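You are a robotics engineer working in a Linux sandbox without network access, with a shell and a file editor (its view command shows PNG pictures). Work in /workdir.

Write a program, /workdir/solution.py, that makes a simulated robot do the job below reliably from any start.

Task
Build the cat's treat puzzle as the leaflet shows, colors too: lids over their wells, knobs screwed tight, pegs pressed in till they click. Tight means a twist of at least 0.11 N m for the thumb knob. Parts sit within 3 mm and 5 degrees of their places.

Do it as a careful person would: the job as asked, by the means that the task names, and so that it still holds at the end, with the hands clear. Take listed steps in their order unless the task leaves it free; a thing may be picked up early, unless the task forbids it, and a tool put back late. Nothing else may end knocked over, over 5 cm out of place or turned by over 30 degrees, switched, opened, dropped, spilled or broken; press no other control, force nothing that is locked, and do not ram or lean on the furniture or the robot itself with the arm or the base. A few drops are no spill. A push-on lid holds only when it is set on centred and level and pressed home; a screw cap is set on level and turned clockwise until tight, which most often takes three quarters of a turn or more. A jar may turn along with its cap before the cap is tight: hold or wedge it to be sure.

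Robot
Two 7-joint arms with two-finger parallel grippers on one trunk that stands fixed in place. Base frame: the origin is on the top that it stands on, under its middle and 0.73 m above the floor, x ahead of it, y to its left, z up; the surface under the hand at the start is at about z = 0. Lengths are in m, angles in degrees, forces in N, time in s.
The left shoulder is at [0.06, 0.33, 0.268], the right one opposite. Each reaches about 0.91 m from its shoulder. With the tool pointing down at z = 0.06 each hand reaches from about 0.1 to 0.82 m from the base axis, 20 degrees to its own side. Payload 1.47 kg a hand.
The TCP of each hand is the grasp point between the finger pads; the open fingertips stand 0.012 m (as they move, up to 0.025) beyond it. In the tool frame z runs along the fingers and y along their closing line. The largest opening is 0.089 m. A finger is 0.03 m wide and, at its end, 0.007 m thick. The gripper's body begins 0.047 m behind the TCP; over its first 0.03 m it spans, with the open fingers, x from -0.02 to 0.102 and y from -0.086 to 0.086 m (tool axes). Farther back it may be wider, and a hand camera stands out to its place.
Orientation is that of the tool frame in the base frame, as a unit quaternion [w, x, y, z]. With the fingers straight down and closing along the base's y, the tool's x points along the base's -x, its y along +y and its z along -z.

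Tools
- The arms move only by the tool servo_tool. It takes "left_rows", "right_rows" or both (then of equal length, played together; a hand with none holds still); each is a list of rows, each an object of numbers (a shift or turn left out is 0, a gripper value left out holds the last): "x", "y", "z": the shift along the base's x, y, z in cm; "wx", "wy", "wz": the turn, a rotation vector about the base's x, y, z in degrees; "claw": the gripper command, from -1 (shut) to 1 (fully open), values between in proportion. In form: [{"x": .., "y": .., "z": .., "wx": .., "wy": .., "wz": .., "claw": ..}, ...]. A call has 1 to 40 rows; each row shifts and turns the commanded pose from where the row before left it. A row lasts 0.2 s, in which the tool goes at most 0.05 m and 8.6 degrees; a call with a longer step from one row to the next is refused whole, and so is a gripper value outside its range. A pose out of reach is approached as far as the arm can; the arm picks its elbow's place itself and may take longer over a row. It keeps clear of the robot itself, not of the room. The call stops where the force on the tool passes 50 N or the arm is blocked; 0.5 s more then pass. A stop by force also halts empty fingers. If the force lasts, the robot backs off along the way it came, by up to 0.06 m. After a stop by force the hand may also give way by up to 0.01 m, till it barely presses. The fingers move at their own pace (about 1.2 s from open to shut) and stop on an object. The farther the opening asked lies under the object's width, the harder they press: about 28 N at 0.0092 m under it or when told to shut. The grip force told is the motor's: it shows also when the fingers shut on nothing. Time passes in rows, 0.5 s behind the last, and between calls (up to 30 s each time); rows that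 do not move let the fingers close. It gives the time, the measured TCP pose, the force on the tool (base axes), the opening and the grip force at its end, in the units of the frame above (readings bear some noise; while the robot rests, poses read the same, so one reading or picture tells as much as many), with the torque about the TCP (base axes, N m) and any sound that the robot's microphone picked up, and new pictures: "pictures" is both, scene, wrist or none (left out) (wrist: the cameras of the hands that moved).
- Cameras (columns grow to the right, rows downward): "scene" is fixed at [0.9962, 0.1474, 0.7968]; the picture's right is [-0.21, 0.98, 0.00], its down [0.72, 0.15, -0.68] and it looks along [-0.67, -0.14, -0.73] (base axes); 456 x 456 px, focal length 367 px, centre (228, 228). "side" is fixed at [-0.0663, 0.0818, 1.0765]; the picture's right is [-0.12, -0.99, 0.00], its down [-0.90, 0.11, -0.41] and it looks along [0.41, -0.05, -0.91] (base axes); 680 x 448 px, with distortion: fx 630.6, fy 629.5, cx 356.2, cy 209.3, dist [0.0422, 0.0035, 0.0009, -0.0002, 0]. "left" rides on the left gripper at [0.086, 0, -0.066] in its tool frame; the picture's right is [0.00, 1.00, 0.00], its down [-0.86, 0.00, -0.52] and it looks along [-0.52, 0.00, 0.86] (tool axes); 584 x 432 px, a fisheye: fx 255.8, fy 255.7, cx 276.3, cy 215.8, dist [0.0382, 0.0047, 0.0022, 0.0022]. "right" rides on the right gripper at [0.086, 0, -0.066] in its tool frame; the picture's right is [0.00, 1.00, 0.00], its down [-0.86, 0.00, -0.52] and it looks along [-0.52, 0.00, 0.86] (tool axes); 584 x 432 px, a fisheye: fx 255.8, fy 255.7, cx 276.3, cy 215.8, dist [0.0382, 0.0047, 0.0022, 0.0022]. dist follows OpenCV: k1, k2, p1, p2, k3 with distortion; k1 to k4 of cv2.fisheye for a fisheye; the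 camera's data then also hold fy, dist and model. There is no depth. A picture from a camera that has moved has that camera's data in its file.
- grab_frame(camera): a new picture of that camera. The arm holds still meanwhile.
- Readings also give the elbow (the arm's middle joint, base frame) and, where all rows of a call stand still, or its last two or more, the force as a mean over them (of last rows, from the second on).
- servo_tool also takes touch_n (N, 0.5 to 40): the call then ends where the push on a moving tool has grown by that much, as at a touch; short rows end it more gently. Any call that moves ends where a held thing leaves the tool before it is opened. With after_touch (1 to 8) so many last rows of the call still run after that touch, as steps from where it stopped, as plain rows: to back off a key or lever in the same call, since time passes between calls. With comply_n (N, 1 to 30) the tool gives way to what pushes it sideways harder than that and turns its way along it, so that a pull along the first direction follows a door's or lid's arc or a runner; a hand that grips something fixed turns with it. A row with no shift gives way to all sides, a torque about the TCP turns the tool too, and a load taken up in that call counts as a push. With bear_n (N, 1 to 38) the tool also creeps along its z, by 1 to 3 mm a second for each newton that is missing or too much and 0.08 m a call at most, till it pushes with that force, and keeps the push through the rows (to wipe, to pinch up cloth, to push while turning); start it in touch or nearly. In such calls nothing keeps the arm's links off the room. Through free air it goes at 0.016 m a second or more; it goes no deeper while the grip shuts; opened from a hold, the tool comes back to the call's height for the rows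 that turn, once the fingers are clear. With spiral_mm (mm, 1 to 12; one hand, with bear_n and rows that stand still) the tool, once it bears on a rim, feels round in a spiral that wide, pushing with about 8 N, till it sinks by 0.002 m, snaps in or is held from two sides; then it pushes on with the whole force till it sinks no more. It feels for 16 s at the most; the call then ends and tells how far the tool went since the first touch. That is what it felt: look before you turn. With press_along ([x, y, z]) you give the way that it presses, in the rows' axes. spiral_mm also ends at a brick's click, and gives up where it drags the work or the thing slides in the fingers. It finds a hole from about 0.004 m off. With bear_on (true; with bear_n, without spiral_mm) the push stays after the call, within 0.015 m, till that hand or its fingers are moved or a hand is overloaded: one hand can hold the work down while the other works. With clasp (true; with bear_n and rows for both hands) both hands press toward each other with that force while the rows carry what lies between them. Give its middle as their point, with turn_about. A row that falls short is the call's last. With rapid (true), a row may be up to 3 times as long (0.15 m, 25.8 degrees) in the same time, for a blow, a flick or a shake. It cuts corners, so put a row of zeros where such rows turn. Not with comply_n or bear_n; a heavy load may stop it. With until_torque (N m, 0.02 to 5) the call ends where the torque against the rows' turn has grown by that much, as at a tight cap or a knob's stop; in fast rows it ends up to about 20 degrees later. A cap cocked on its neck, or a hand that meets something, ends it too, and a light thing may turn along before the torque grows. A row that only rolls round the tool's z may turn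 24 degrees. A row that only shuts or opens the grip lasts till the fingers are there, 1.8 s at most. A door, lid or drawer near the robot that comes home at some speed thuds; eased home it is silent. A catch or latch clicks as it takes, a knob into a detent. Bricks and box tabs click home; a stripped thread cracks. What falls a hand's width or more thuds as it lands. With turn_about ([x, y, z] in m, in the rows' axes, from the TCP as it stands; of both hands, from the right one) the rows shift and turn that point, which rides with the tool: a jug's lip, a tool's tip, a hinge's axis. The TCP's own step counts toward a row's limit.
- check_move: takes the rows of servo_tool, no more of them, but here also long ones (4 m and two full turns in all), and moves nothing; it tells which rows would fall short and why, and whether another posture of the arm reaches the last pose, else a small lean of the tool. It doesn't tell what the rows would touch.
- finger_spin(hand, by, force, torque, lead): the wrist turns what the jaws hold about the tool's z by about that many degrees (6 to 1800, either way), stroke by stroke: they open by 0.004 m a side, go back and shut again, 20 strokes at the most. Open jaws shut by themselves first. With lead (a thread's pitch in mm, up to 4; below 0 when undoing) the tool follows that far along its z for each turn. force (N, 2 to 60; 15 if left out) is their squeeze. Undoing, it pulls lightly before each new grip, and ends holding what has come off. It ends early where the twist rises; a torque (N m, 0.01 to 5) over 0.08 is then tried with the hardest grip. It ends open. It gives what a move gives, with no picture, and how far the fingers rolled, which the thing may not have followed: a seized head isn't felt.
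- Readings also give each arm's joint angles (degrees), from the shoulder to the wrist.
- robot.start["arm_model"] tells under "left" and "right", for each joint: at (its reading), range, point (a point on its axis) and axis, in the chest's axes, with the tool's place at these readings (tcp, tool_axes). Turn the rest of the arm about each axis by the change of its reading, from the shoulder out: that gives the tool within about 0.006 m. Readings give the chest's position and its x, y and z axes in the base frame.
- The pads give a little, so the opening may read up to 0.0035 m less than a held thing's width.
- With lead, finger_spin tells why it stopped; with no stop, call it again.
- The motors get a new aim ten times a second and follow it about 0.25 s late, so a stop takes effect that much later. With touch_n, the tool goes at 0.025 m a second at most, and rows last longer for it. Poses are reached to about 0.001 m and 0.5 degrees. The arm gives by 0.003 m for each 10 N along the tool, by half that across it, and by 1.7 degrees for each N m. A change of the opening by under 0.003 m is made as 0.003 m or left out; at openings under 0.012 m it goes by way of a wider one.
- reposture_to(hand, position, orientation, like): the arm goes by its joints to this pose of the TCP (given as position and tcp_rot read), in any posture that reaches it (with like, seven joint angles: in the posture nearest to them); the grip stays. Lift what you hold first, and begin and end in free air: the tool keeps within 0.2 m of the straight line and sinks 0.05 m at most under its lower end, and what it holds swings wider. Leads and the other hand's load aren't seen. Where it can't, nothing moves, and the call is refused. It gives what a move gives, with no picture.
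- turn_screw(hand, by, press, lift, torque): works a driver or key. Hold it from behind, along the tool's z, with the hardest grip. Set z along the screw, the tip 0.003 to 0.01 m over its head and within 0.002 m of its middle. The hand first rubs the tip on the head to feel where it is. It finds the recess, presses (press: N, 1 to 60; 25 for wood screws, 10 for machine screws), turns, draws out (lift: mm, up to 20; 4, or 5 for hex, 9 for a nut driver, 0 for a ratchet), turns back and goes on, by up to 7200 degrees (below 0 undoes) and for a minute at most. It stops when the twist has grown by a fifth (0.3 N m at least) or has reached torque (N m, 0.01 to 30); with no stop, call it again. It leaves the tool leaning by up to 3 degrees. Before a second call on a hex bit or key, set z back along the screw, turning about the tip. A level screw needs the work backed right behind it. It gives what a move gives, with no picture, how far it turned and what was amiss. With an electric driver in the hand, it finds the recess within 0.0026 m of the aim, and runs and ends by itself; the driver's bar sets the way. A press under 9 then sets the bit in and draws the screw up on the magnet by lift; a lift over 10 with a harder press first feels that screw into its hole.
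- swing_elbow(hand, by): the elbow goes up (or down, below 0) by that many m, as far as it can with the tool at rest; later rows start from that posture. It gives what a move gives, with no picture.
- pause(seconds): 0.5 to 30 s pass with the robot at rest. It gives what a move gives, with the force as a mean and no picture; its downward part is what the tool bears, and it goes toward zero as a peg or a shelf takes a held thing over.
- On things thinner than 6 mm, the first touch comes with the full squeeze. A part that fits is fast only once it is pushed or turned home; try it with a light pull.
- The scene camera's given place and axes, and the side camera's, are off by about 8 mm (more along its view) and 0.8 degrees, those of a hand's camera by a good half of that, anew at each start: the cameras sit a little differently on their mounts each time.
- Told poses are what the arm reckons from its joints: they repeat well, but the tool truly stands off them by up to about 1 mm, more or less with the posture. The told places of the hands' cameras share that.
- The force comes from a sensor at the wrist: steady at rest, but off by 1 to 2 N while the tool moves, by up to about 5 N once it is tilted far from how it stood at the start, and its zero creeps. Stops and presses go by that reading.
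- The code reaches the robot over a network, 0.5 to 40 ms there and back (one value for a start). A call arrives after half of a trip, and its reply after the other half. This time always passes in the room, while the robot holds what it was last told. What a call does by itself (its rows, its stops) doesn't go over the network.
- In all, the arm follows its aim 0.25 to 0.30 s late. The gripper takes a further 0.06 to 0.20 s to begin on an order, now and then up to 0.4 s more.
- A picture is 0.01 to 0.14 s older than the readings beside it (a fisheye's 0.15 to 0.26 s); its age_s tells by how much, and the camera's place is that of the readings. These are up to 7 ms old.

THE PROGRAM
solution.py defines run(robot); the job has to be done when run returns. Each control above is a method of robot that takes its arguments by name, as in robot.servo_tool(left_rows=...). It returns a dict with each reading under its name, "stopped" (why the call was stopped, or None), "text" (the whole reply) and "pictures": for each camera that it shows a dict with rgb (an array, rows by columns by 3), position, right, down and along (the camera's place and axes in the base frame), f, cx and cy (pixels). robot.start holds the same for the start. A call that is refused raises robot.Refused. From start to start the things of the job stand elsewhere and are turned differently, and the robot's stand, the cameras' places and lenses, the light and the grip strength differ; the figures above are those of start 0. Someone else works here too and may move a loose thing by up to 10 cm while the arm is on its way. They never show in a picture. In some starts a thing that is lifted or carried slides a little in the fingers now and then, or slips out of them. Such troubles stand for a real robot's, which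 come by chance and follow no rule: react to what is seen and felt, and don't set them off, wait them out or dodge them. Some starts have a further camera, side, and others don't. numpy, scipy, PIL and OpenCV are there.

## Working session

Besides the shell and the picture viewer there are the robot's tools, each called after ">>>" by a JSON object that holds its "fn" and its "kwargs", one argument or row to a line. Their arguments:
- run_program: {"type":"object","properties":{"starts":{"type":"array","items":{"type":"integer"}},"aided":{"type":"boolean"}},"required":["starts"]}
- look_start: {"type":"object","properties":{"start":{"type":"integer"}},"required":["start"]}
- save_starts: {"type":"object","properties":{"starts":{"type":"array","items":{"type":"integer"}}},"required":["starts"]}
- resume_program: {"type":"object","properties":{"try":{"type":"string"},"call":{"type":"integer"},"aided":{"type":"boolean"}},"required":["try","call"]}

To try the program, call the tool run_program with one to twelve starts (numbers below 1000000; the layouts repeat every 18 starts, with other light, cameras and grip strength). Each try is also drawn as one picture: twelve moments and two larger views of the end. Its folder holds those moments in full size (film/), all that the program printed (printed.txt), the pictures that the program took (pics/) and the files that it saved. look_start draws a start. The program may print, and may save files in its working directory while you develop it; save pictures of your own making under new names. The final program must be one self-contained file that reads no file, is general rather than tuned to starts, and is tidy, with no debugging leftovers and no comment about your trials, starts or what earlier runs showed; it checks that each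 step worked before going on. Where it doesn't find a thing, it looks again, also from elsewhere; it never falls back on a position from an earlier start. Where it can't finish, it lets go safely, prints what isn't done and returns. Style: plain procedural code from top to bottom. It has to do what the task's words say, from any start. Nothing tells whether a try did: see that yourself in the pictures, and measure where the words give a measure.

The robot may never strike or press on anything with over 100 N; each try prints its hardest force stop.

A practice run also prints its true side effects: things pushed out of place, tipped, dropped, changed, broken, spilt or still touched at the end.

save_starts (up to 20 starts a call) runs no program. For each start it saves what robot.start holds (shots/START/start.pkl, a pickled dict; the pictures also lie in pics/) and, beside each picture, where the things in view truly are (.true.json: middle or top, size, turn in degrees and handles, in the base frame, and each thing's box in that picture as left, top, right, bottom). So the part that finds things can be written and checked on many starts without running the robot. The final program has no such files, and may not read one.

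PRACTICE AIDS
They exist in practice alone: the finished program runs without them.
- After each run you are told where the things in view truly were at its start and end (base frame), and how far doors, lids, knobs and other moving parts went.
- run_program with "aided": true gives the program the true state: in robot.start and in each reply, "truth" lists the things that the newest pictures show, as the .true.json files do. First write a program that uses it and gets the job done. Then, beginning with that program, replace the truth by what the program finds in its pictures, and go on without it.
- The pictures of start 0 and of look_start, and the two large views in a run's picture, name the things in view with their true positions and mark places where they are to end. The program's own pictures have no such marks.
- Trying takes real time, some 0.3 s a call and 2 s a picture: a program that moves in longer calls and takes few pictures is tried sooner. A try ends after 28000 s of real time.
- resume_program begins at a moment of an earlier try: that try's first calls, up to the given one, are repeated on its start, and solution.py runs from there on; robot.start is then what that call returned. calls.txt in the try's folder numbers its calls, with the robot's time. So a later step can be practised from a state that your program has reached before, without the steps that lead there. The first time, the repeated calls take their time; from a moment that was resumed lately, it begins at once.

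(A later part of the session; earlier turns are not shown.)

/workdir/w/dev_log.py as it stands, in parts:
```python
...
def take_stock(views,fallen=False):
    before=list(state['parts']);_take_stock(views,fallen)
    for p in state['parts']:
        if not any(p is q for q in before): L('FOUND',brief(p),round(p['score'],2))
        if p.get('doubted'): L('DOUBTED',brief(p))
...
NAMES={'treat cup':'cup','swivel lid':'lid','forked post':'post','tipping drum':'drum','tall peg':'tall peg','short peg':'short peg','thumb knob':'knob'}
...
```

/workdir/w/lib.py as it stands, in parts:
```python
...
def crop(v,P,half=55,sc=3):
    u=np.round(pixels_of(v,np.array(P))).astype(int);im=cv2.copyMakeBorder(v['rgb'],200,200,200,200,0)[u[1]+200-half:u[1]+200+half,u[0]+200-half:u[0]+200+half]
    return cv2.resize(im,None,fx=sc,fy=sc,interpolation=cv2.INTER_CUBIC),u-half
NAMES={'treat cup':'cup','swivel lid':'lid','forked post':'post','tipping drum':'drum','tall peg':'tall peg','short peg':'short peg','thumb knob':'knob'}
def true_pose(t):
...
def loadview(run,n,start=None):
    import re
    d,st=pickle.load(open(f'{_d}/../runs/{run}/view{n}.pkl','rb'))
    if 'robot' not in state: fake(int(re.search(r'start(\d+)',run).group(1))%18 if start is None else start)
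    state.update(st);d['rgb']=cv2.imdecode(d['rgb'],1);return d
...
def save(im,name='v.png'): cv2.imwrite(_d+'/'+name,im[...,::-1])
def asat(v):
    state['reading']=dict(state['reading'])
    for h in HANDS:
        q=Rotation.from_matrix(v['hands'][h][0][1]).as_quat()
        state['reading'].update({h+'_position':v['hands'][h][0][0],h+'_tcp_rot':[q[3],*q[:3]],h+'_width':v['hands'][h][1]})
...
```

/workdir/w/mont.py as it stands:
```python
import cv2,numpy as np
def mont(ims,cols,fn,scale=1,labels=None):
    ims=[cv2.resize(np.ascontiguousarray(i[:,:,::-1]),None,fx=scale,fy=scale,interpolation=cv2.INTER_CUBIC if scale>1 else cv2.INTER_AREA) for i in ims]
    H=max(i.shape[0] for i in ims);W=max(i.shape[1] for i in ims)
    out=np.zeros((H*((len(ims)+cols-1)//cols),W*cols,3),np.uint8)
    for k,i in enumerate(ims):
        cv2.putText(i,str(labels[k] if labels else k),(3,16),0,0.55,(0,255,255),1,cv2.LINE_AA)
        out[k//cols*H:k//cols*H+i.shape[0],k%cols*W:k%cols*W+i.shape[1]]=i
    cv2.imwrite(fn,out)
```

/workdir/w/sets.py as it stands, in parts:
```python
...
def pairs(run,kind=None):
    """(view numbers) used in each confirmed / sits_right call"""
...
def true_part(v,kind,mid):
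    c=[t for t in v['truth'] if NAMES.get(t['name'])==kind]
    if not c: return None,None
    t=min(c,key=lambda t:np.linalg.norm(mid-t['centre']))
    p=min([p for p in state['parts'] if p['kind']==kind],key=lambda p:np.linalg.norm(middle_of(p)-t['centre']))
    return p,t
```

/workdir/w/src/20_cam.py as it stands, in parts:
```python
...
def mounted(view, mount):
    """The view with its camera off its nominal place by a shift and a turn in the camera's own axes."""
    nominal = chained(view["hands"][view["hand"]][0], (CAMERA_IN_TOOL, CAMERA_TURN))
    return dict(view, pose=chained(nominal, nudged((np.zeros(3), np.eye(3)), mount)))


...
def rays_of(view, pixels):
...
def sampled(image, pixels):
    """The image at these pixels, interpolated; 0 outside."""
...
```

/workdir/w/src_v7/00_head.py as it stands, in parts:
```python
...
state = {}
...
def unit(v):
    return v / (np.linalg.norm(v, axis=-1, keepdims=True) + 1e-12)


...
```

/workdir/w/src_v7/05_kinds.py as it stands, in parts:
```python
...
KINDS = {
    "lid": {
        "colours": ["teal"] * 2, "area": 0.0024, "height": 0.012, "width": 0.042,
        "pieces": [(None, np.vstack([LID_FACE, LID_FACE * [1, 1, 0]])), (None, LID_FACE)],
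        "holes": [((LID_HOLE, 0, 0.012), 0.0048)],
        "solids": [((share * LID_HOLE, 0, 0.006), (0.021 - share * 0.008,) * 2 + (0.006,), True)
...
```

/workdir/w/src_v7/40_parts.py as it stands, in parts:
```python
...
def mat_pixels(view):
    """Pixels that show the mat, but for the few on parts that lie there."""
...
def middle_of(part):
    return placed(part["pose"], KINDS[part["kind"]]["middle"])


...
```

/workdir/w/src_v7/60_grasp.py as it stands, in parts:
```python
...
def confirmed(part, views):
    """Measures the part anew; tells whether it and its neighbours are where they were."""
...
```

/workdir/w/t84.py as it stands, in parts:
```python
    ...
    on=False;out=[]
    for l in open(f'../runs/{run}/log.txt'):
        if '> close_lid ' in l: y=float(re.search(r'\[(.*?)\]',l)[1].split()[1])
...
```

```bash
cd /workdir/w; for s in 2020 3022 3255 3154; do ls -l --time-style=+%H:%M ../runs/045_start$s/view0.pkl ../runs/045_start$s/log.txt ../runs/045_start$s/film.png | awk '{printf "%s %s  ",$6,$7}'; echo; done; ls ../runs/045_start2020/view*.pkl | wc -l; cat > t98.py <<'E'
from lib import *
import sys
run='045_start2020';ims=[]
ns=[int(l.split()[-1]) for l in open(f'../runs/{run}/log.txt') if ' shoot right' in l]
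want=[('swivel lid',8),('thumb knob',8),('short peg',8),('tall peg',8)]
for name,cnt in want:
    got=[]
    for n in ns[5:150]:
        v=loadview(run,n)
        for t in v['truth']:
            c=np.array(t['centre'])
            if t['name']==name and c[1]<-0.04 and np.linalg.norm(c-v['pose'][0])<0.27 and unit(c-v['pose'][0])@v['pose'][1][:,2]>0.8 and c[2]<0.03:
                im,off=crop(v,c,40,2);cv2.putText(im,f"{n}",(5,20),0,0.6,(255,0,0));got.append(im)
    got=got[::max(1,len(got)//cnt)][:cnt];got+=[np.zeros((160,160,3),np.uint8)]*(cnt-len(got));ims.append(np.hstack(got))
save(np.vstack(ims))
E
python3 t98.py
```

```text
00:00 ../runs/045_start2020/film.png  15:34 ../runs/045_start2020/log.txt  13:53 ../runs/045_start2020/view0.pkl  
00:00 ../runs/045_start3022/film.png  14:29 ../runs/045_start3022/log.txt  13:53 ../runs/045_start3022/view0.pkl  
00:00 ../runs/045_start3255/film.png  14:30 ../runs/045_start3255/log.txt  13:53 ../runs/045_start3255/view0.pkl  
00:00 ../runs/045_start3154/film.png  14:25 ../runs/045_start3154/log.txt  13:53 ../runs/045_start3154/view0.pkl  
1004
```

View /workdir/w/v.png

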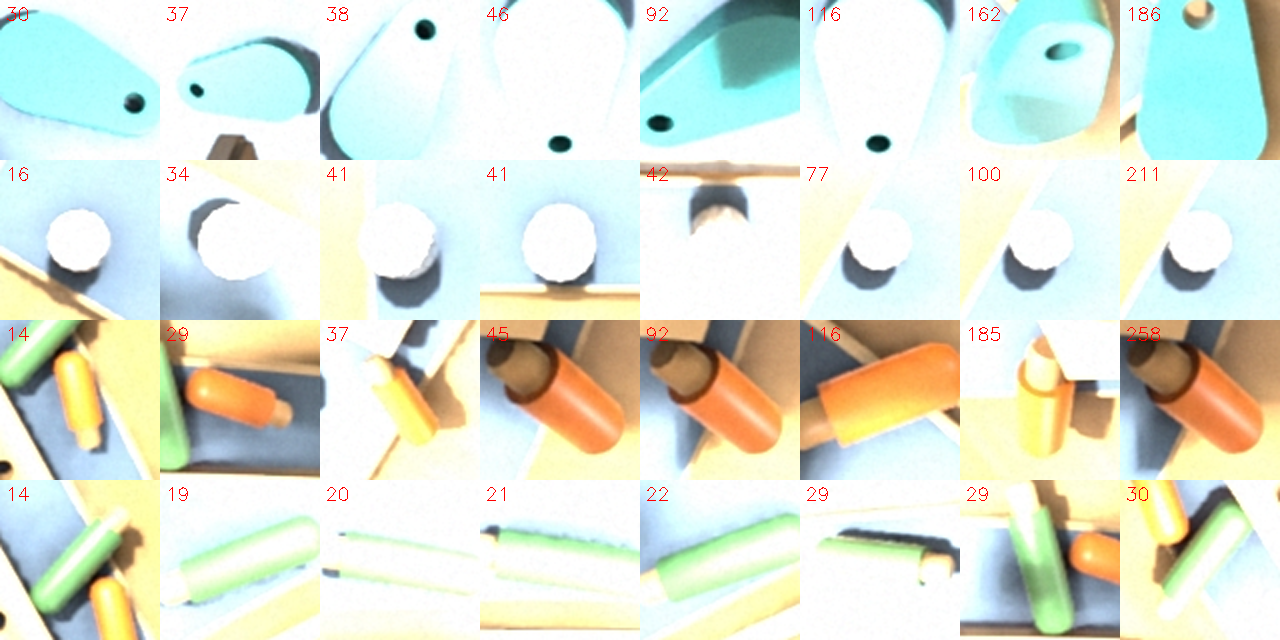

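```bash
cd /workdir/w; cp -r src src_v8; cat sets.py | head -30; cat > t99.py <<'E'
from lib import *
# where is the mat burnt, by direction of sight
for run in ('045_start2020','029_start933','045_start3154'):
    D=[];B=[]
    ns=[int(l.split()[-1]) for l in open(f'../runs/{run}/log.txt') if ' shoot right' in l][:60]
    for n in ns[5:]:
        v=loadview(run,n);m=mat_pixels(v)
        if len(m)<10: continue
        D.append(rays_of(v,m));B.append(sampled(v['rgb'],m))
    D=np.vstack(D);B=np.vstack(B);w=B.min(1)>245;c=B.max(1)>250
    print(run,len(D),w.mean().round(3),c.mean().round(3))
    top=B.mean(1)>np.percentile(B.mean(1),90);g=unit(D[top].mean(0));print(' glare',g)
    a=np.degrees(np.arccos(D@g))
    for lo in range(0,80,10):
        s=(a>=lo)&(a<lo+10)
        if s.sum(): print('  ',lo,s.sum(),w[s].mean().round(2),c[s].mean().round(2),np.median(B[s],0).round())
E
python3 t99.py
```

```text
from lib import *
import re
RUNS=['011_start0']+[f'013_start{s}' for s in (1,2,4,5,6,8,10,12)]
def pairs(run,kind=None):
    """(view numbers) used in each confirmed / sits_right call"""
    out=[];cur=[];k=None
    for l in open(f'../runs/{run}/log.txt'):
        if '> pick' in l or '> sits_right' in l:
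            cur=[];k=re.search(r'<\w+ ([a-z ]+?) \[',l).group(1);mid=np.array(re.search(r'\[(.*?)\]',l).group(1).split(),float);what='pick' if 'pick' in l else 'sit'
        elif ' shoot ' in l and k: cur.append(int(l.split()[-1]))
        elif k and ('< pick' in l or '< sits_right' in l):
            if len(cur)>=2 and (kind is None or kind in k): out.append((what,k,mid,cur[:2]))
            k=None
    return out
def true_part(v,kind,mid):
    c=[t for t in v['truth'] if NAMES.get(t['name'])==kind]
    if not c: return None,None
    t=min(c,key=lambda t:np.linalg.norm(mid-t['centre']))
    p=min([p for p in state['parts'] if p['kind']==kind],key=lambda p:np.linalg.norm(middle_of(p)-t['centre']))
    return p,t
045_start2020 69978 0.34 0.838
 glare [-0.2788  0.2744 -0.9203]
   0 3866 0.48 0.86 [243. 254. 254.]
   10 10494 0.37 0.87 [231. 254. 254.]
   20 16230 0.36 0.87 [233. 254. 254.]
   30 15278 0.35 0.87 [231. 254. 254.]
   40 12412 0.32 0.84 [227. 254. 254.]
   50 7342 0.29 0.78 [222. 253. 254.]
   60 3440 0.17 0.62 [203. 243. 253.]
   70 828 0.18 0.67 [217. 251. 253.]
029_start933 65258 0.003 0.007
 glare [-0.2436  0.2642 -0.9332]
   0 2258 0.01 0.01 [110. 132. 146.]
   10 6820 0.0 0.01 [110. 133. 148.]
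   20 11000 0.0 0.01 [108. 129. 142.]
   30 12508 0.0 0.01 [106. 128. 142.]
   40 11502 0.01 0.01 [110. 129. 142.]
   50 8662 0.0 0.01 [104. 123. 136.]
   60 5806 0.0 0.01 [106. 124. 137.]
   70 4364 0.0 0.0 [105. 126. 137.]
045_start3154 54428 0.0 0.001
 glare [-0.4202  0.465  -0.7792]
   0 1730 0.0 0.0 [ 95. 108. 116.]
   10 6430 0.0 0.0 [ 96. 109. 116.]
   20 9824 0.0 0.0 [ 99. 112. 119.]
   30 9012 0.0 0.0 [101. 115. 121.]
   40 7572 0.0 0.0 [101. 115. 119.]
   50 6204 0.0 0.0 [ 94. 107. 113.]
   60 5882 0.0 0.0 [107. 122. 128.]
   70 4180 0.0 0.0 [103. 117. 123.]
```

```bash
cd /workdir/w; cat > t100.py <<'E'
from sets import *
import sys,copy
def gained(v,g):
    v={k:x for k,x in v.items() if k not in('tints','glare','soft','burnt')}
    v['rgb']=np.clip(v['rgb'].astype(np.float32)*g,0,255).round().astype(np.uint8);return v
def err(p,T):
    c=[t for t in T if NAMES.get(t['name'])==p['kind']]
    return min([np.linalg.norm(middle_of(p)-t['centre']) for t in c]+[1])
def one(run,g):
    t0=time.time()
    V=[loadview(run,n) for n in range(18)];asat(V[-1])
    T={(t['name'],tuple(t['centre'])):t for v in V for t in v['truth']}.values()
    V=[gained(mounted(v,state['mount'][v['hand']]),g) for k,v in enumerate(V) if k in(0,2,4,5,6,7,8,9,11,13,15,16,17)]+[gained(loadview(run,18),g)]
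    state['parts']=[];take_stock(V)
    good=[p for p in state['parts'] if err(p,T)<0.005]
    miss=[k for k in KINDS for _ in range(len(KINDS[k]['colours'])-sum(p['kind']==k for p in good))]
    out=f"{run} g{g} survey {len(good)} false {len(state['parts'])-len(good)} miss {miss}"
    ok=0;bad=[];E=[];n=0;bal=copy.deepcopy(state['balance'])
    for what,k,mid,ns in pairs(run)[:40]:
        if what!='pick': continue
        W=[gained(loadview(run,m),g) for m in ns[::-1]][::-1];asat(W[0]);state['balance']=bal
        p,t=true_part(W[0],k,mid)
        if p is None or np.linalg.norm(middle_of(p)-t['centre'])>0.005: continue
        n+=1;state['lost at']=None
        confirmed(p,W[:1]);confirmed(p,W)
        if p.get('doubted'): bad.append(k)
        else: ok+=1;E.append(err(p,W[1]['truth']));bad+=['other']*(state['lost at'] is not None)
    print(out,f"| confirmed {ok}/{n} maxerr {max(E+[0])*1000:.1f} {bad} {time.time()-t0:.0f}s",flush=True)
for a in sys.argv[1:]:
    run,gs=a.split(':')
    for g in gs.split(','): one(run,float(g))
E
(python3 t100.py 045_start3154:1,1.4,1.7,2 045_start2020:1 > o1 2>&1 &) ; python3 t100.py 045_start3255:1,1.4,1.7 029_start8:1,1.4,1.7 > o2 2>&1; sleep 5; cat o1 o2
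```

```text
045_start3154 g1.0 survey 14 false 0 miss [] | confirmed 18/18 maxerr 1.5 [] 24s
045_start3154 g1.4 survey 14 false 0 miss [] | confirmed 18/18 maxerr 1.4 [] 32s
045_start3154 g1.7 survey 13 false 0 miss ['short peg'] | confirmed 17/18 maxerr 2.3 ['post'] 37s
045_start3154 g2.0 survey 13 false 0 miss ['short peg'] | confirmed 14/18 maxerr 2.5 ['other', 'knob', 'knob', 'post', 'post'] 37s
045_start2020 g1.0 survey 10 false 1 miss ['knob', 'knob', 'short peg', 'short peg'] | confirmed 11/21 maxerr 1.4 ['lid', 'lid', 'lid', 'tall peg', 'lid', 'lid', 'lid', 'lid', 'lid', 'lid'] 38s
045_start3255 g1.0 survey 14 false 0 miss [] | confirmed 20/20 maxerr 1.2 [] 27s
045_start3255 g1.4 survey 14 false 0 miss [] | confirmed 18/20 maxerr 1.1 ['knob', 'knob'] 32s
045_start3255 g1.7 survey 13 false 0 miss ['drum'] | confirmed 18/20 maxerr 1.4 ['knob', 'knob'] 36s
029_start8 g1.0 survey 14 false 0 miss [] | confirmed 22/22 maxerr 1.7 [] 29s
029_start8 g1.4 survey 14 false 0 miss [] | confirmed 21/22 maxerr 2.8 ['lid', 'other'] 35s
029_start8 g1.7 survey 13 false 1 miss ['cup'] | confirmed 19/22 maxerr 2.6 ['lid', 'other', 'short peg', 'post'] 45s
```

```bash
cd /workdir/w && cat mk.sh && ./mk.sh && wc -l /workdir/solution.py && awk 'length>120' /workdir/solution.py | wc -l && diff -r src src_v8 && echo same; ls /workdir | head -30; ls /workdir/runs 2>/dev/null | tail -5
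```

```text
#!/bin/bash
cd /workdir/w; cat src/*.py $@ > ../solution.py; python3 -m py_compile ../solution.py; rm -rf ../__pycache__
2297 /workdir/solution.py
0
same
pics
runs
shots
solution.py
start0
w
031_start2021
045_start2020
045_start3022
045_start3154
045_start3255
```

```bash
cd /workdir/w && sed -n 1,420p /workdir/solution.py
```

```text
"""Builds the cat's treat puzzle in the order of its leaflet.

The hand cameras are calibrated on the holes of the puzzle base. Each part is then found by its
colour, measured by fitting its shape to two pictures, gripped where the hand is clear, measured
again between the fingers, set in by touch and checked. Pegs lie on their sides, so one hand picks
them up and passes them head first to the other, which presses them in.

Lengths are in m and angles in degrees. A pose is a pair (position, rotation matrix).
"""
import contextlib
import functools
import itertools

import cv2
import numpy as np
from scipy.optimize import least_squares
from scipy.spatial.transform import Rotation

HANDS = ("left", "right")
OTHER = {"left": "right", "right": "left"}
SIDE = {"left": 1.0, "right": -1.0}
UP = np.array([0.0, 0.0, 1.0])
DOWN = np.diag([-1.0, 1.0, -1.0])
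FULL_OPENING = 0.0888
PAD_HALF = 0.015
CAMERA_IN_TOOL = np.array([0.086, 0.0, -0.066])
CAMERA_TURN = Rotation.from_euler("ZX", [90, -31.2], degrees=True).as_matrix()
CAMERA_AXIS = CAMERA_TURN[:, 2]

# The puzzle base, about the middle of its top: x away from the robot, y to the left.
BASE_THICKNESS = 0.025
STUD_HEIGHT = 0.024
THREAD_START = 0.020
KNOB_SEAT = 0.013
WELL_DEPTH = 0.014
CLICK_TRAVEL = 0.005
SOCKETS = [(0.068, 0.112), (0.068, 0.032)]
PEG_HOLES = [(0.072, -0.040), (0.072, -0.120), (0.040, -0.080), (0.005, -0.120)]
LID_WELLS = [(0.002, 0.082), (0.002, -0.015)]
STUDS = [(0.002, 0.122), (0.002, 0.025)]
CUP_WELLS = [(-0.062, 0.100), (-0.062, 0.020), (-0.062, -0.060)]
BASE = (np.array([0.100, 0.150]),
        [(xy, 0.0103, "square") for xy in SOCKETS] + [(xy, 0.0062, "round") for xy in PEG_HOLES]
        + [(xy, 0.0158, "round") for xy in LID_WELLS] + [(xy, 0.0216, "round") for xy in CUP_WELLS])

# The project board and what belongs to it, about the middle of its mat.
MAT_HALF = np.array([0.185, 0.400])
MAT_THICKNESS = 0.009
RACK = (np.array([0.020, 0.0925]), [((0.0, y), 0.0066, "round") for y in (-0.0675, -0.0225, 0.0225, 0.0675)])
RACK_TOP = np.array([0.115, -0.2825, 0.017])
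STAND_HALF = np.array([0.020, 0.065])
STAND_TOP = np.array([0.115, 0.265, 0.017])
LEAFLET_FOOT = np.array([0.2, 0.0, -0.008])
LEAFLET_LEAN = 29.6
LEAFLET_HALF = 0.213
GEAR = [((-0.17, 0.70, 0), (0.17, 0.25, 0.08)), ((0.10, 0.85, 0), (0.15, 0.30, 0.25)),
        ((-0.08, -0.62, 0), (0.11, 0.14, 0.05))]
TALLEST_LOOSE = 0.105
PLAN_MIDDLE = np.array([0.0, -0.10, 0.045])
PLAN_SCALE = 0.348

LEAST_SCORE = 0.3
GOOD_SCORE = 0.45
LEAST_EDGES = 25
LEAST_ROOM = 0.0015
ROUTE_ROOM = 0.018
SHOULDER_ROOM = 0.27
FLOOR_CREDIT = 0.004
STAND_OFF = 0.06
HOVER = 0.012
NICHE = 0.025
AWKWARD = 2.8
SWEEP = 0.04
TOUCH = 4
ARM_GIVE = 0.00025
PUSH_STEP = 0.003
SEATING_FORCE = 10
CLICK_FORCE = 41
KNOB_TORQUE = 0.16
KNOB_LEAD = 0.00125
ATTEMPTS = 8
LEVEL_SLACK = (0.02, 0.02, 0.0004, 0.3, 0.3, 30)

state = {}


# ---------------------------------------------------------------- geometry

def unit(v):
    return v / (np.linalg.norm(v, axis=-1, keepdims=True) + 1e-12)


def turn(*degrees):
    """The rotation matrix of a rotation vector."""
    return cv2.Rodrigues(np.radians(np.array(degrees, float).ravel()))[0]


def turn_between(first, second):
    """The rotation vector that takes one orientation to another."""
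    return np.degrees(Rotation.from_matrix(second @ first.T).as_rotvec())


def turn_apart(first, second):
    """The angle by which two poses differ."""
    return np.degrees(np.arccos(np.clip((np.sum(first[1] * second[1]) - 1) / 2, -1, 1)))


def close_to(first, second, shift, rotation):
    return np.linalg.norm(first[0] - second[0]) < shift and turn_apart(first, second) < rotation


def heading(v):
    return np.degrees(np.arctan2(v[1], v[0]))


def angle_between(first, second):
    return np.degrees(np.arccos(np.clip(unit(first) @ unit(second), -1, 1)))


def turn_onto(first, second):
    """The least rotation that takes one direction onto another."""
    return turn(angle_between(first, second) * unit(np.cross(first, second)))


def wrapped(angle, period=360.0):
    return (angle + period / 2) % period - period / 2


def pointing(yaw, pitch=0.0):
    """Fingers down, turned by yaw; a positive pitch lowers the camera's side of the hand."""
    return turn(0, 0, yaw) @ turn(0, -pitch, 0) @ DOWN


def plumbed(tool):
    """The tool's pose with its lean taken out."""
    return tool[0], turn_onto(tool[1][:, 2], -UP) @ tool[1]


def yaw_of(tool):
    return heading(-plumbed(tool)[1][:, 0])


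def placed(pose, points):
    return np.asarray(points) @ pose[1].T + pose[0]


def chained(outer, inner):
    return placed(outer, inner[0]), outer[1] @ inner[1]


def inverse(pose):
    return -pose[1].T @ pose[0], pose[1].T


def shifted(pose, by):
    return pose[0] + by, pose[1]


def swivelled(pose, pivot, yaw):
    """The pose turned about a plumb line through the pivot."""
    return pivot + turn(0, 0, yaw) @ (pose[0] - pivot), turn(0, 0, yaw) @ pose[1]


def nudged(pose, change):
    """The pose shifted by change[:3] and turned about its own origin by change[3:] (radians)."""
    return pose[0] + change[:3], cv2.Rodrigues(np.array(change[3:6], float))[0] @ pose[1]


def ring(radius, z=0.0, count=36, centre=(0.0, 0.0)):
    t = np.arange(count) * 2 * np.pi / count
    return np.c_[centre[0] + radius * np.cos(t), centre[1] + radius * np.sin(t), np.full(count, z)]


def box_points(low, high, spacing):
    """Points on the faces of a box."""
    axes = [np.linspace(min(a, b), max(a, b), 2 + int(abs(b - a) / spacing)) for a, b in zip(low, high)]
    grid = np.stack(np.meshgrid(*axes, indexing="ij"), -1)
    outer = np.ones(grid.shape[:3], bool)
    outer[1:-1, 1:-1, 1:-1] = False
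    return grid[outer]


def middle_of_points(points):
    return (points.min(0) + points.max(0)) / 2


def lathe(*profile):
    """Points of a round body about z, from pairs of radius and height."""
    return np.vstack([ring(radius, z) for radius, z in profile])


def rod(radius, start, end, z):
    """Points of a round bar along x."""
    return lathe((radius, start), (radius, end))[:, [2, 0, 1]] + [0, 0, z]


def fingertip(opening):
    """How far the fingertips stand beyond the TCP."""
    return 0.025 - 0.0547 + np.sqrt(0.0547 ** 2 - ((opening - 0.018) / 2) ** 2)


def hand_boxes(opening):
    """The gripper as boxes (low corner, high corner) in the tool frame; the fingers come first."""
    tip, inner, outer = fingertip(opening), opening / 2, 0.053 + 0.39 * opening
    middle = (inner + 0.02 + outer) / 2
    finger = [((-PAD_HALF, inner, tip - 0.045), (PAD_HALF, inner + 0.007, tip)),
              ((-0.008, inner + 0.007, tip - 0.045), (0.008, inner + 0.014, tip - 0.011)),
              ((-0.016, inner + 0.001, tip - 0.065), (0.016, inner + 0.020, tip - 0.037)),
              ((-0.009, inner + 0.020, -0.075), (0.009, middle, tip - 0.048)),
              ((-0.009, middle, -0.080), (0.009, outer, tip - 0.062))]
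    boxes = [(np.array(low) * [1, s, 1], np.array(high) * [1, s, 1]) for low, high in finger for s in (1, -1)]
    body = [((-0.027, -0.056, -0.100), (0.027, 0.056, -0.045)), ((-0.040, -0.053, -0.200), (0.040, 0.053, -0.100)),
            ((-0.060, -0.025, -0.122), (-0.030, 0.025, -0.080)), ((0.072, -0.017, -0.100), (0.110, 0.017, -0.050)),
            ((-0.050, -0.050, -0.295), (0.050, 0.050, -0.200))]
    return boxes + [(np.array(low), np.array(high)) for low, high in body]


# ---------------------------------------------------------------- the parts
# A part's frame has its origin under the part and z up as it is built in.
#   colours: one for each part of the kind        area: about what a camera sees of that colour
#   pieces:  convex, each with its colour (None: the part's own)
#   holes:   rims (middle, radius) round a dark inside
#   solids:  (middle, half sizes, round) for tests of clearance and sight
#   rests:   the ways it can lie, the usual one first, each with the yaws to try
#   turns:   the yaws that leave it the same      alike: turns of it that look nearly the same
#   holds:   grasps from above: (yaws, the point between the fingertips, width, cost)
#   waists:  where along it the fingers of a hand that passes it on may sit

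TENON = 0.012
LID_HOLE = 0.040
LID_FACE = np.vstack([ring(0.0209, 0.012, 48), ring(0.0129, 0.012, 48, (LID_HOLE, 0))])
FORK_FLOOR = 0.085
FORK_DEPTH = 0.015
AXLE_HEIGHT = 0.050
AXLE_RADIUS = 0.004
COLLAR_RADIUS = 0.008
GLOSSY = ("red", "yellow", "wood")
UPRIGHT, ON_SIDE, ON_HEAD = np.eye(3), turn(90, 0, 0), turn(180, 0, 0)
ALL_ROUND, HALF_ROUND = range(0, 360, 15), range(0, 180, 15)
LEANING = [(turn(50, 0, 0), ALL_ROUND), (turn(0, 50, 0), ALL_ROUND)]


def peg_kind(length, colour, waists):
    head = [(0.002 + 0.007 * np.cos(a), length - 0.007 + 0.007 * np.sin(a)) for a in np.radians([0, 22, 45, 68, 90])]
    return {"colours": [colour] * 2, "area": 0.018 * (length - TENON), "height": length, "width": 0.018,
            "pieces": [(None, lathe((0.009, TENON), *head)),
                       ("wood", lathe((0.005, 0), (0.006, 0.0015), (0.006, TENON)))],
            "holes": [],
            "solids": [((0, 0, (length + TENON) / 2 - 0.001), (0.009, 0.009, (length - TENON) / 2 - 0.001), True),
                       ((0, 0, length / 2), (0.006, 0.006, length / 2), True)],
            "rests": [(ON_SIDE, ALL_ROUND), (UPRIGHT, [0]), LEANING[0]], "turns": ALL_ROUND, "alike": [],
            "holds": [(ALL_ROUND, (0, 0, length - 0.020), 0.018, 0)], "waists": waists}


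KINDS = {
    "lid": {
        "colours": ["teal"] * 2, "area": 0.0024, "height": 0.012, "width": 0.042,
        "pieces": [(None, np.vstack([LID_FACE, LID_FACE * [1, 1, 0]])), (None, LID_FACE)],
        "holes": [((LID_HOLE, 0, 0.012), 0.0048)],
        "solids": [((share * LID_HOLE, 0, 0.006), (0.021 - share * 0.008,) * 2 + (0.006,), True)
                   for share in np.linspace(0, 1, 4)],
        "rests": [(UPRIGHT, ALL_ROUND), *LEANING], "turns": [0], "alike": [],
        "holds": [([0, 180], (0.004, 0, 0.002), 0.042, 0), ([0, 180], (-0.008, 0, 0.002), 0.042, 0.3),
                  ([90, 270], (0.016, 0, 0.002), 0.074, 0.2), ([20, 160, 200, 340], (-0.008, 0, 0.002), 0.042, 0.9)],
        "waists": []},
    "knob": {
        "colours": ["white"] * 2, "area": 0.0008, "height": 0.020, "width": 0.028,
        "pieces": [(None, lathe((0.014, 0), (0.014, 0.018), (0.0134, 0.020)))],
        "holes": [((0, 0, 0), 0.0044)],
        "solids": [((0, 0, 0.010), (0.014, 0.014, 0.010), True)],
        "rests": [(UPRIGHT, [0]), (ON_SIDE, ALL_ROUND)], "turns": ALL_ROUND, "alike": [ON_HEAD],
        "holds": [(ALL_ROUND, (0, 0, 0.005), 0.028, 0)], "waists": []},
    "cup": {
        "colours": ["red", "yellow", "blue"], "area": 0.0019, "height": 0.038, "width": 0.042,
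        "pieces": [(None, lathe((0.0209, 0), (0.0209, 0.036))), (None, lathe((0.0222, 0.0375), (0.0222, 0.0378)))],
        "holes": [((0, 0, 0.0378), 0.0171)],
        "solids": [((0, 0, 0.019), (0.021, 0.021, 0.019), True)],
        "rests": [(UPRIGHT, [0]), (ON_SIDE, ALL_ROUND)], "turns": ALL_ROUND, "alike": [ON_HEAD],
        "holds": [(ALL_ROUND, (0, 0, 0.023), 0.042, 0)], "waists": [0.004]},
    "short peg": peg_kind(0.050, "orange", [0.012, 0.008]),
    "tall peg": peg_kind(0.067, "green", [0.028, 0.020, 0.012]),
    "post": {
        "colours": ["brown"] * 2, "area": 0.0015, "height": 0.100, "width": 0.020,
        "pieces": [(None, box_points((-0.01, -0.01, 0), (0.01, 0.01, FORK_FLOOR), 1))]
        + [(None, box_points((-0.01, s * 0.0053, FORK_FLOOR), (0.01, s * 0.01, 0.100), 1)) for s in (1, -1)],
        "holes": [],
        "solids": [((0, 0, FORK_FLOOR / 2), (0.01, 0.01, FORK_FLOOR / 2), False)]
        + [((0, s * 0.0077, 0.0925), (0.01, 0.0023, 0.0075), False) for s in (1, -1)],
        "rests": [(UPRIGHT, HALF_ROUND), (ON_SIDE, ALL_ROUND), (turn(0, 90, 0), ALL_ROUND), *LEANING],
        "turns": [0, 180], "alike": [turn(0, 0, 90)],
        "holds": [([0, 90, 180, 270], (0, 0, 0.066), 0.020, 0)], "waists": [0.045, 0.030]},
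    "drum": {
        "colours": ["white"], "area": 0.0025, "height": 0.0705, "width": 0.042,
        "pieces": [(None, lathe((0.0208, 0.062), (0.0208, 0.0705))), ("purple", lathe((0.0198, 0), (0.0198, 0.062)))]
        + [("wood", rod(AXLE_RADIUS, s * 0.0286, s * 0.053, AXLE_HEIGHT)) for s in (1, -1)]
        + [("wood", rod(COLLAR_RADIUS, s * 0.020, s * 0.0286, AXLE_HEIGHT)) for s in (1, -1)],
        "holes": [((0, 0, 0.0705), 0.0054)],
        "solids": [((0, 0, 0.031), (0.020, 0.020, 0.031), True), ((0, 0, 0.0662), (0.021, 0.021, 0.0043), True),
                   ((0, 0, AXLE_HEIGHT), (0.053, 0.003, 0.003), False)],
        "rests": [(UPRIGHT, HALF_ROUND), (ON_SIDE, ALL_ROUND)], "turns": [0, 180],
        "alike": [turn(0, 0, yaw) for yaw in range(20, 180, 20)],
        "holds": [([0, 180], (0, 0, 0.046), 0.042, 0), ([20, 160, 200, 340], (0, 0, 0.046), 0.042, 0.2)],
        "waists": [0.022]},
}
for shape in KINDS.values():
    shape["outline"] = np.vstack([points[::1 + len(points) // 40] for _, points in shape["pieces"]])
    shape["body"] = [(colour, points) for colour, points in shape["pieces"] if colour != "wood"]
    shape["middle"] = middle_of_points(shape["outline"])
    shape["heart"] = middle_of_points(np.vstack([points for _, points in shape["body"]]))


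# ---------------------------------------------------------------- arms

def command(name, **arguments):
    """Calls a control of the robot, and keeps its readings and what it heard."""
    reply = getattr(state["robot"], name)(**arguments)
    if "left_position" in reply:
        state["reading"] = reply
    state["heard"] += "".join(line for line in reply["text"].splitlines() if line.startswith("heard"))
    return reply


def reading(hand, name):
    return np.array(state["reading"][f"{hand}_{name}"], float)


def tool_pose(hand):
    w, x, y, z = reading(hand, "tcp_rot")
    return reading(hand, "position"), Rotation.from_quat([x, y, z, w]).as_matrix()


def opening_of(hand):
    return float(reading(hand, "width"))


def claw_for(opening):
    return float(np.clip(2 * opening / FULL_OPENING - 1, -1, 1))


def arm_at(hand, joints):
    """The tool's pose, and a point and the axis of each joint, for these joint angles."""
    model = state["robot"].start["arm_model"][hand]
    frame, points, axes = state["chest"], [], []
    for point, axis, angle in zip(model["point"], model["axis"], np.asarray(joints) - model["at"]):
        point, axis = np.array(point), unit(np.array(axis))
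        points.append(placed(frame, point))
        axes.append(frame[1] @ axis)
        rotation = turn(axis * angle)
        frame = chained(frame, (point - rotation @ point, rotation))
    return chained(frame, (np.array(model["tcp"]), np.array(model["tool_axes"]).T)), np.array(points), np.array(axes)


def joint_room(hand, joints):
    """How far the tightest joint is from an end of its range, or the wrist from being stretched straight."""
    limits = np.array(state["robot"].start["arm_model"][hand]["range"])
    return float(min((joints - limits[:, 0]).min(), (limits[:, 1] - joints).min(), joints[5] - 8))


def joints_for(hand, pose, seed):
    """Joint angles near the seed that reach the pose, the last one wound into its range, or None."""
    joints = np.array(seed, float)
    for _ in range(40):
        tool, points, axes = arm_at(hand, joints)
        error = np.r_[pose[0] - tool[0], 0.25 * np.radians(turn_between(tool[1], pose[1]))]
        if np.linalg.norm(error) < 5e-4:
            joints[6] = wrapped(joints[6])
            return joints
        jacobian = np.c_[np.cross(axes, tool[0] - points), 0.25 * axes].T
        step = np.degrees(jacobian.T @ np.linalg.solve(jacobian @ jacobian.T + 2e-4 * np.eye(6), error))
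        joints += step * min(1.0, 25.0 / np.abs(step).max())
    return None


def easy_joints(hand, pose):
    """The posture with the elbow up that reaches the pose, or None."""
    shoulder = arm_at(hand, np.zeros(7))[1][0]
    wrist = placed(pose, [0, 0, -0.247])
    bearing = -SIDE[hand] * heading(wrist - shoulder)
    seed = np.array([bearing + 15, -10, -15, 130, 0, 60, 0.0])
    tool, _, axes = arm_at(hand, seed)
    x = tool[1].T @ pose[1][:, 0]
    seed[6] = np.sign(axes[6] @ tool[1][:, 2]) * heading(x)
    return joints_for(hand, pose, seed)


def as_row(shift, rotation):
    return dict(zip(("x", "y", "z", "wx", "wy", "wz"), map(float, np.r_[100 * shift, rotation])))


def rows_through(poses, step=0.03, swing=7.0, ease=True):
    """Rows along straight lines through the poses, slower at both ends of each line."""
    rows = []
    for start, end in zip(poses, poses[1:]):
        shift, rotation = end[0] - start[0], turn_between(start[1], end[1])
        count = int(np.ceil(max(np.linalg.norm(shift) / step, np.linalg.norm(rotation) / swing, 1e-6)))
        shares = np.r_[0.5, np.ones(count - 1), 0.5] if ease and count > 1 else np.ones(count)
        rows += [as_row(shift * share, rotation * share) for share in shares / shares.sum()]
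    return rows


def play(hand, rows, **options):
    """Runs any number of rows; tells why they stopped early, or None."""
    for first in range(0, len(rows), 40):
        stopped = command("servo_tool", **{f"{hand}_rows": rows[first:first + 40]}, **options)["stopped"]
        if stopped:
            return stopped
    return None


def move(hand, *poses, step=0.03, swing=7.0, opening=None, **options):
    rows = rows_through([tool_pose(hand), *poses], step, swing, ease="touch_n" not in options)
    if opening is not None:
        rows[0]["claw"] = claw_for(opening)
    return play(hand, rows, **options)


def settle(hand, pose):
    """Goes to a pose nearby and takes out what the arm misses it by."""
    for _ in range(3):
        if move(hand, pose, step=0.01, swing=4.0) or near(hand, pose, 0.0004, 0.4):
```

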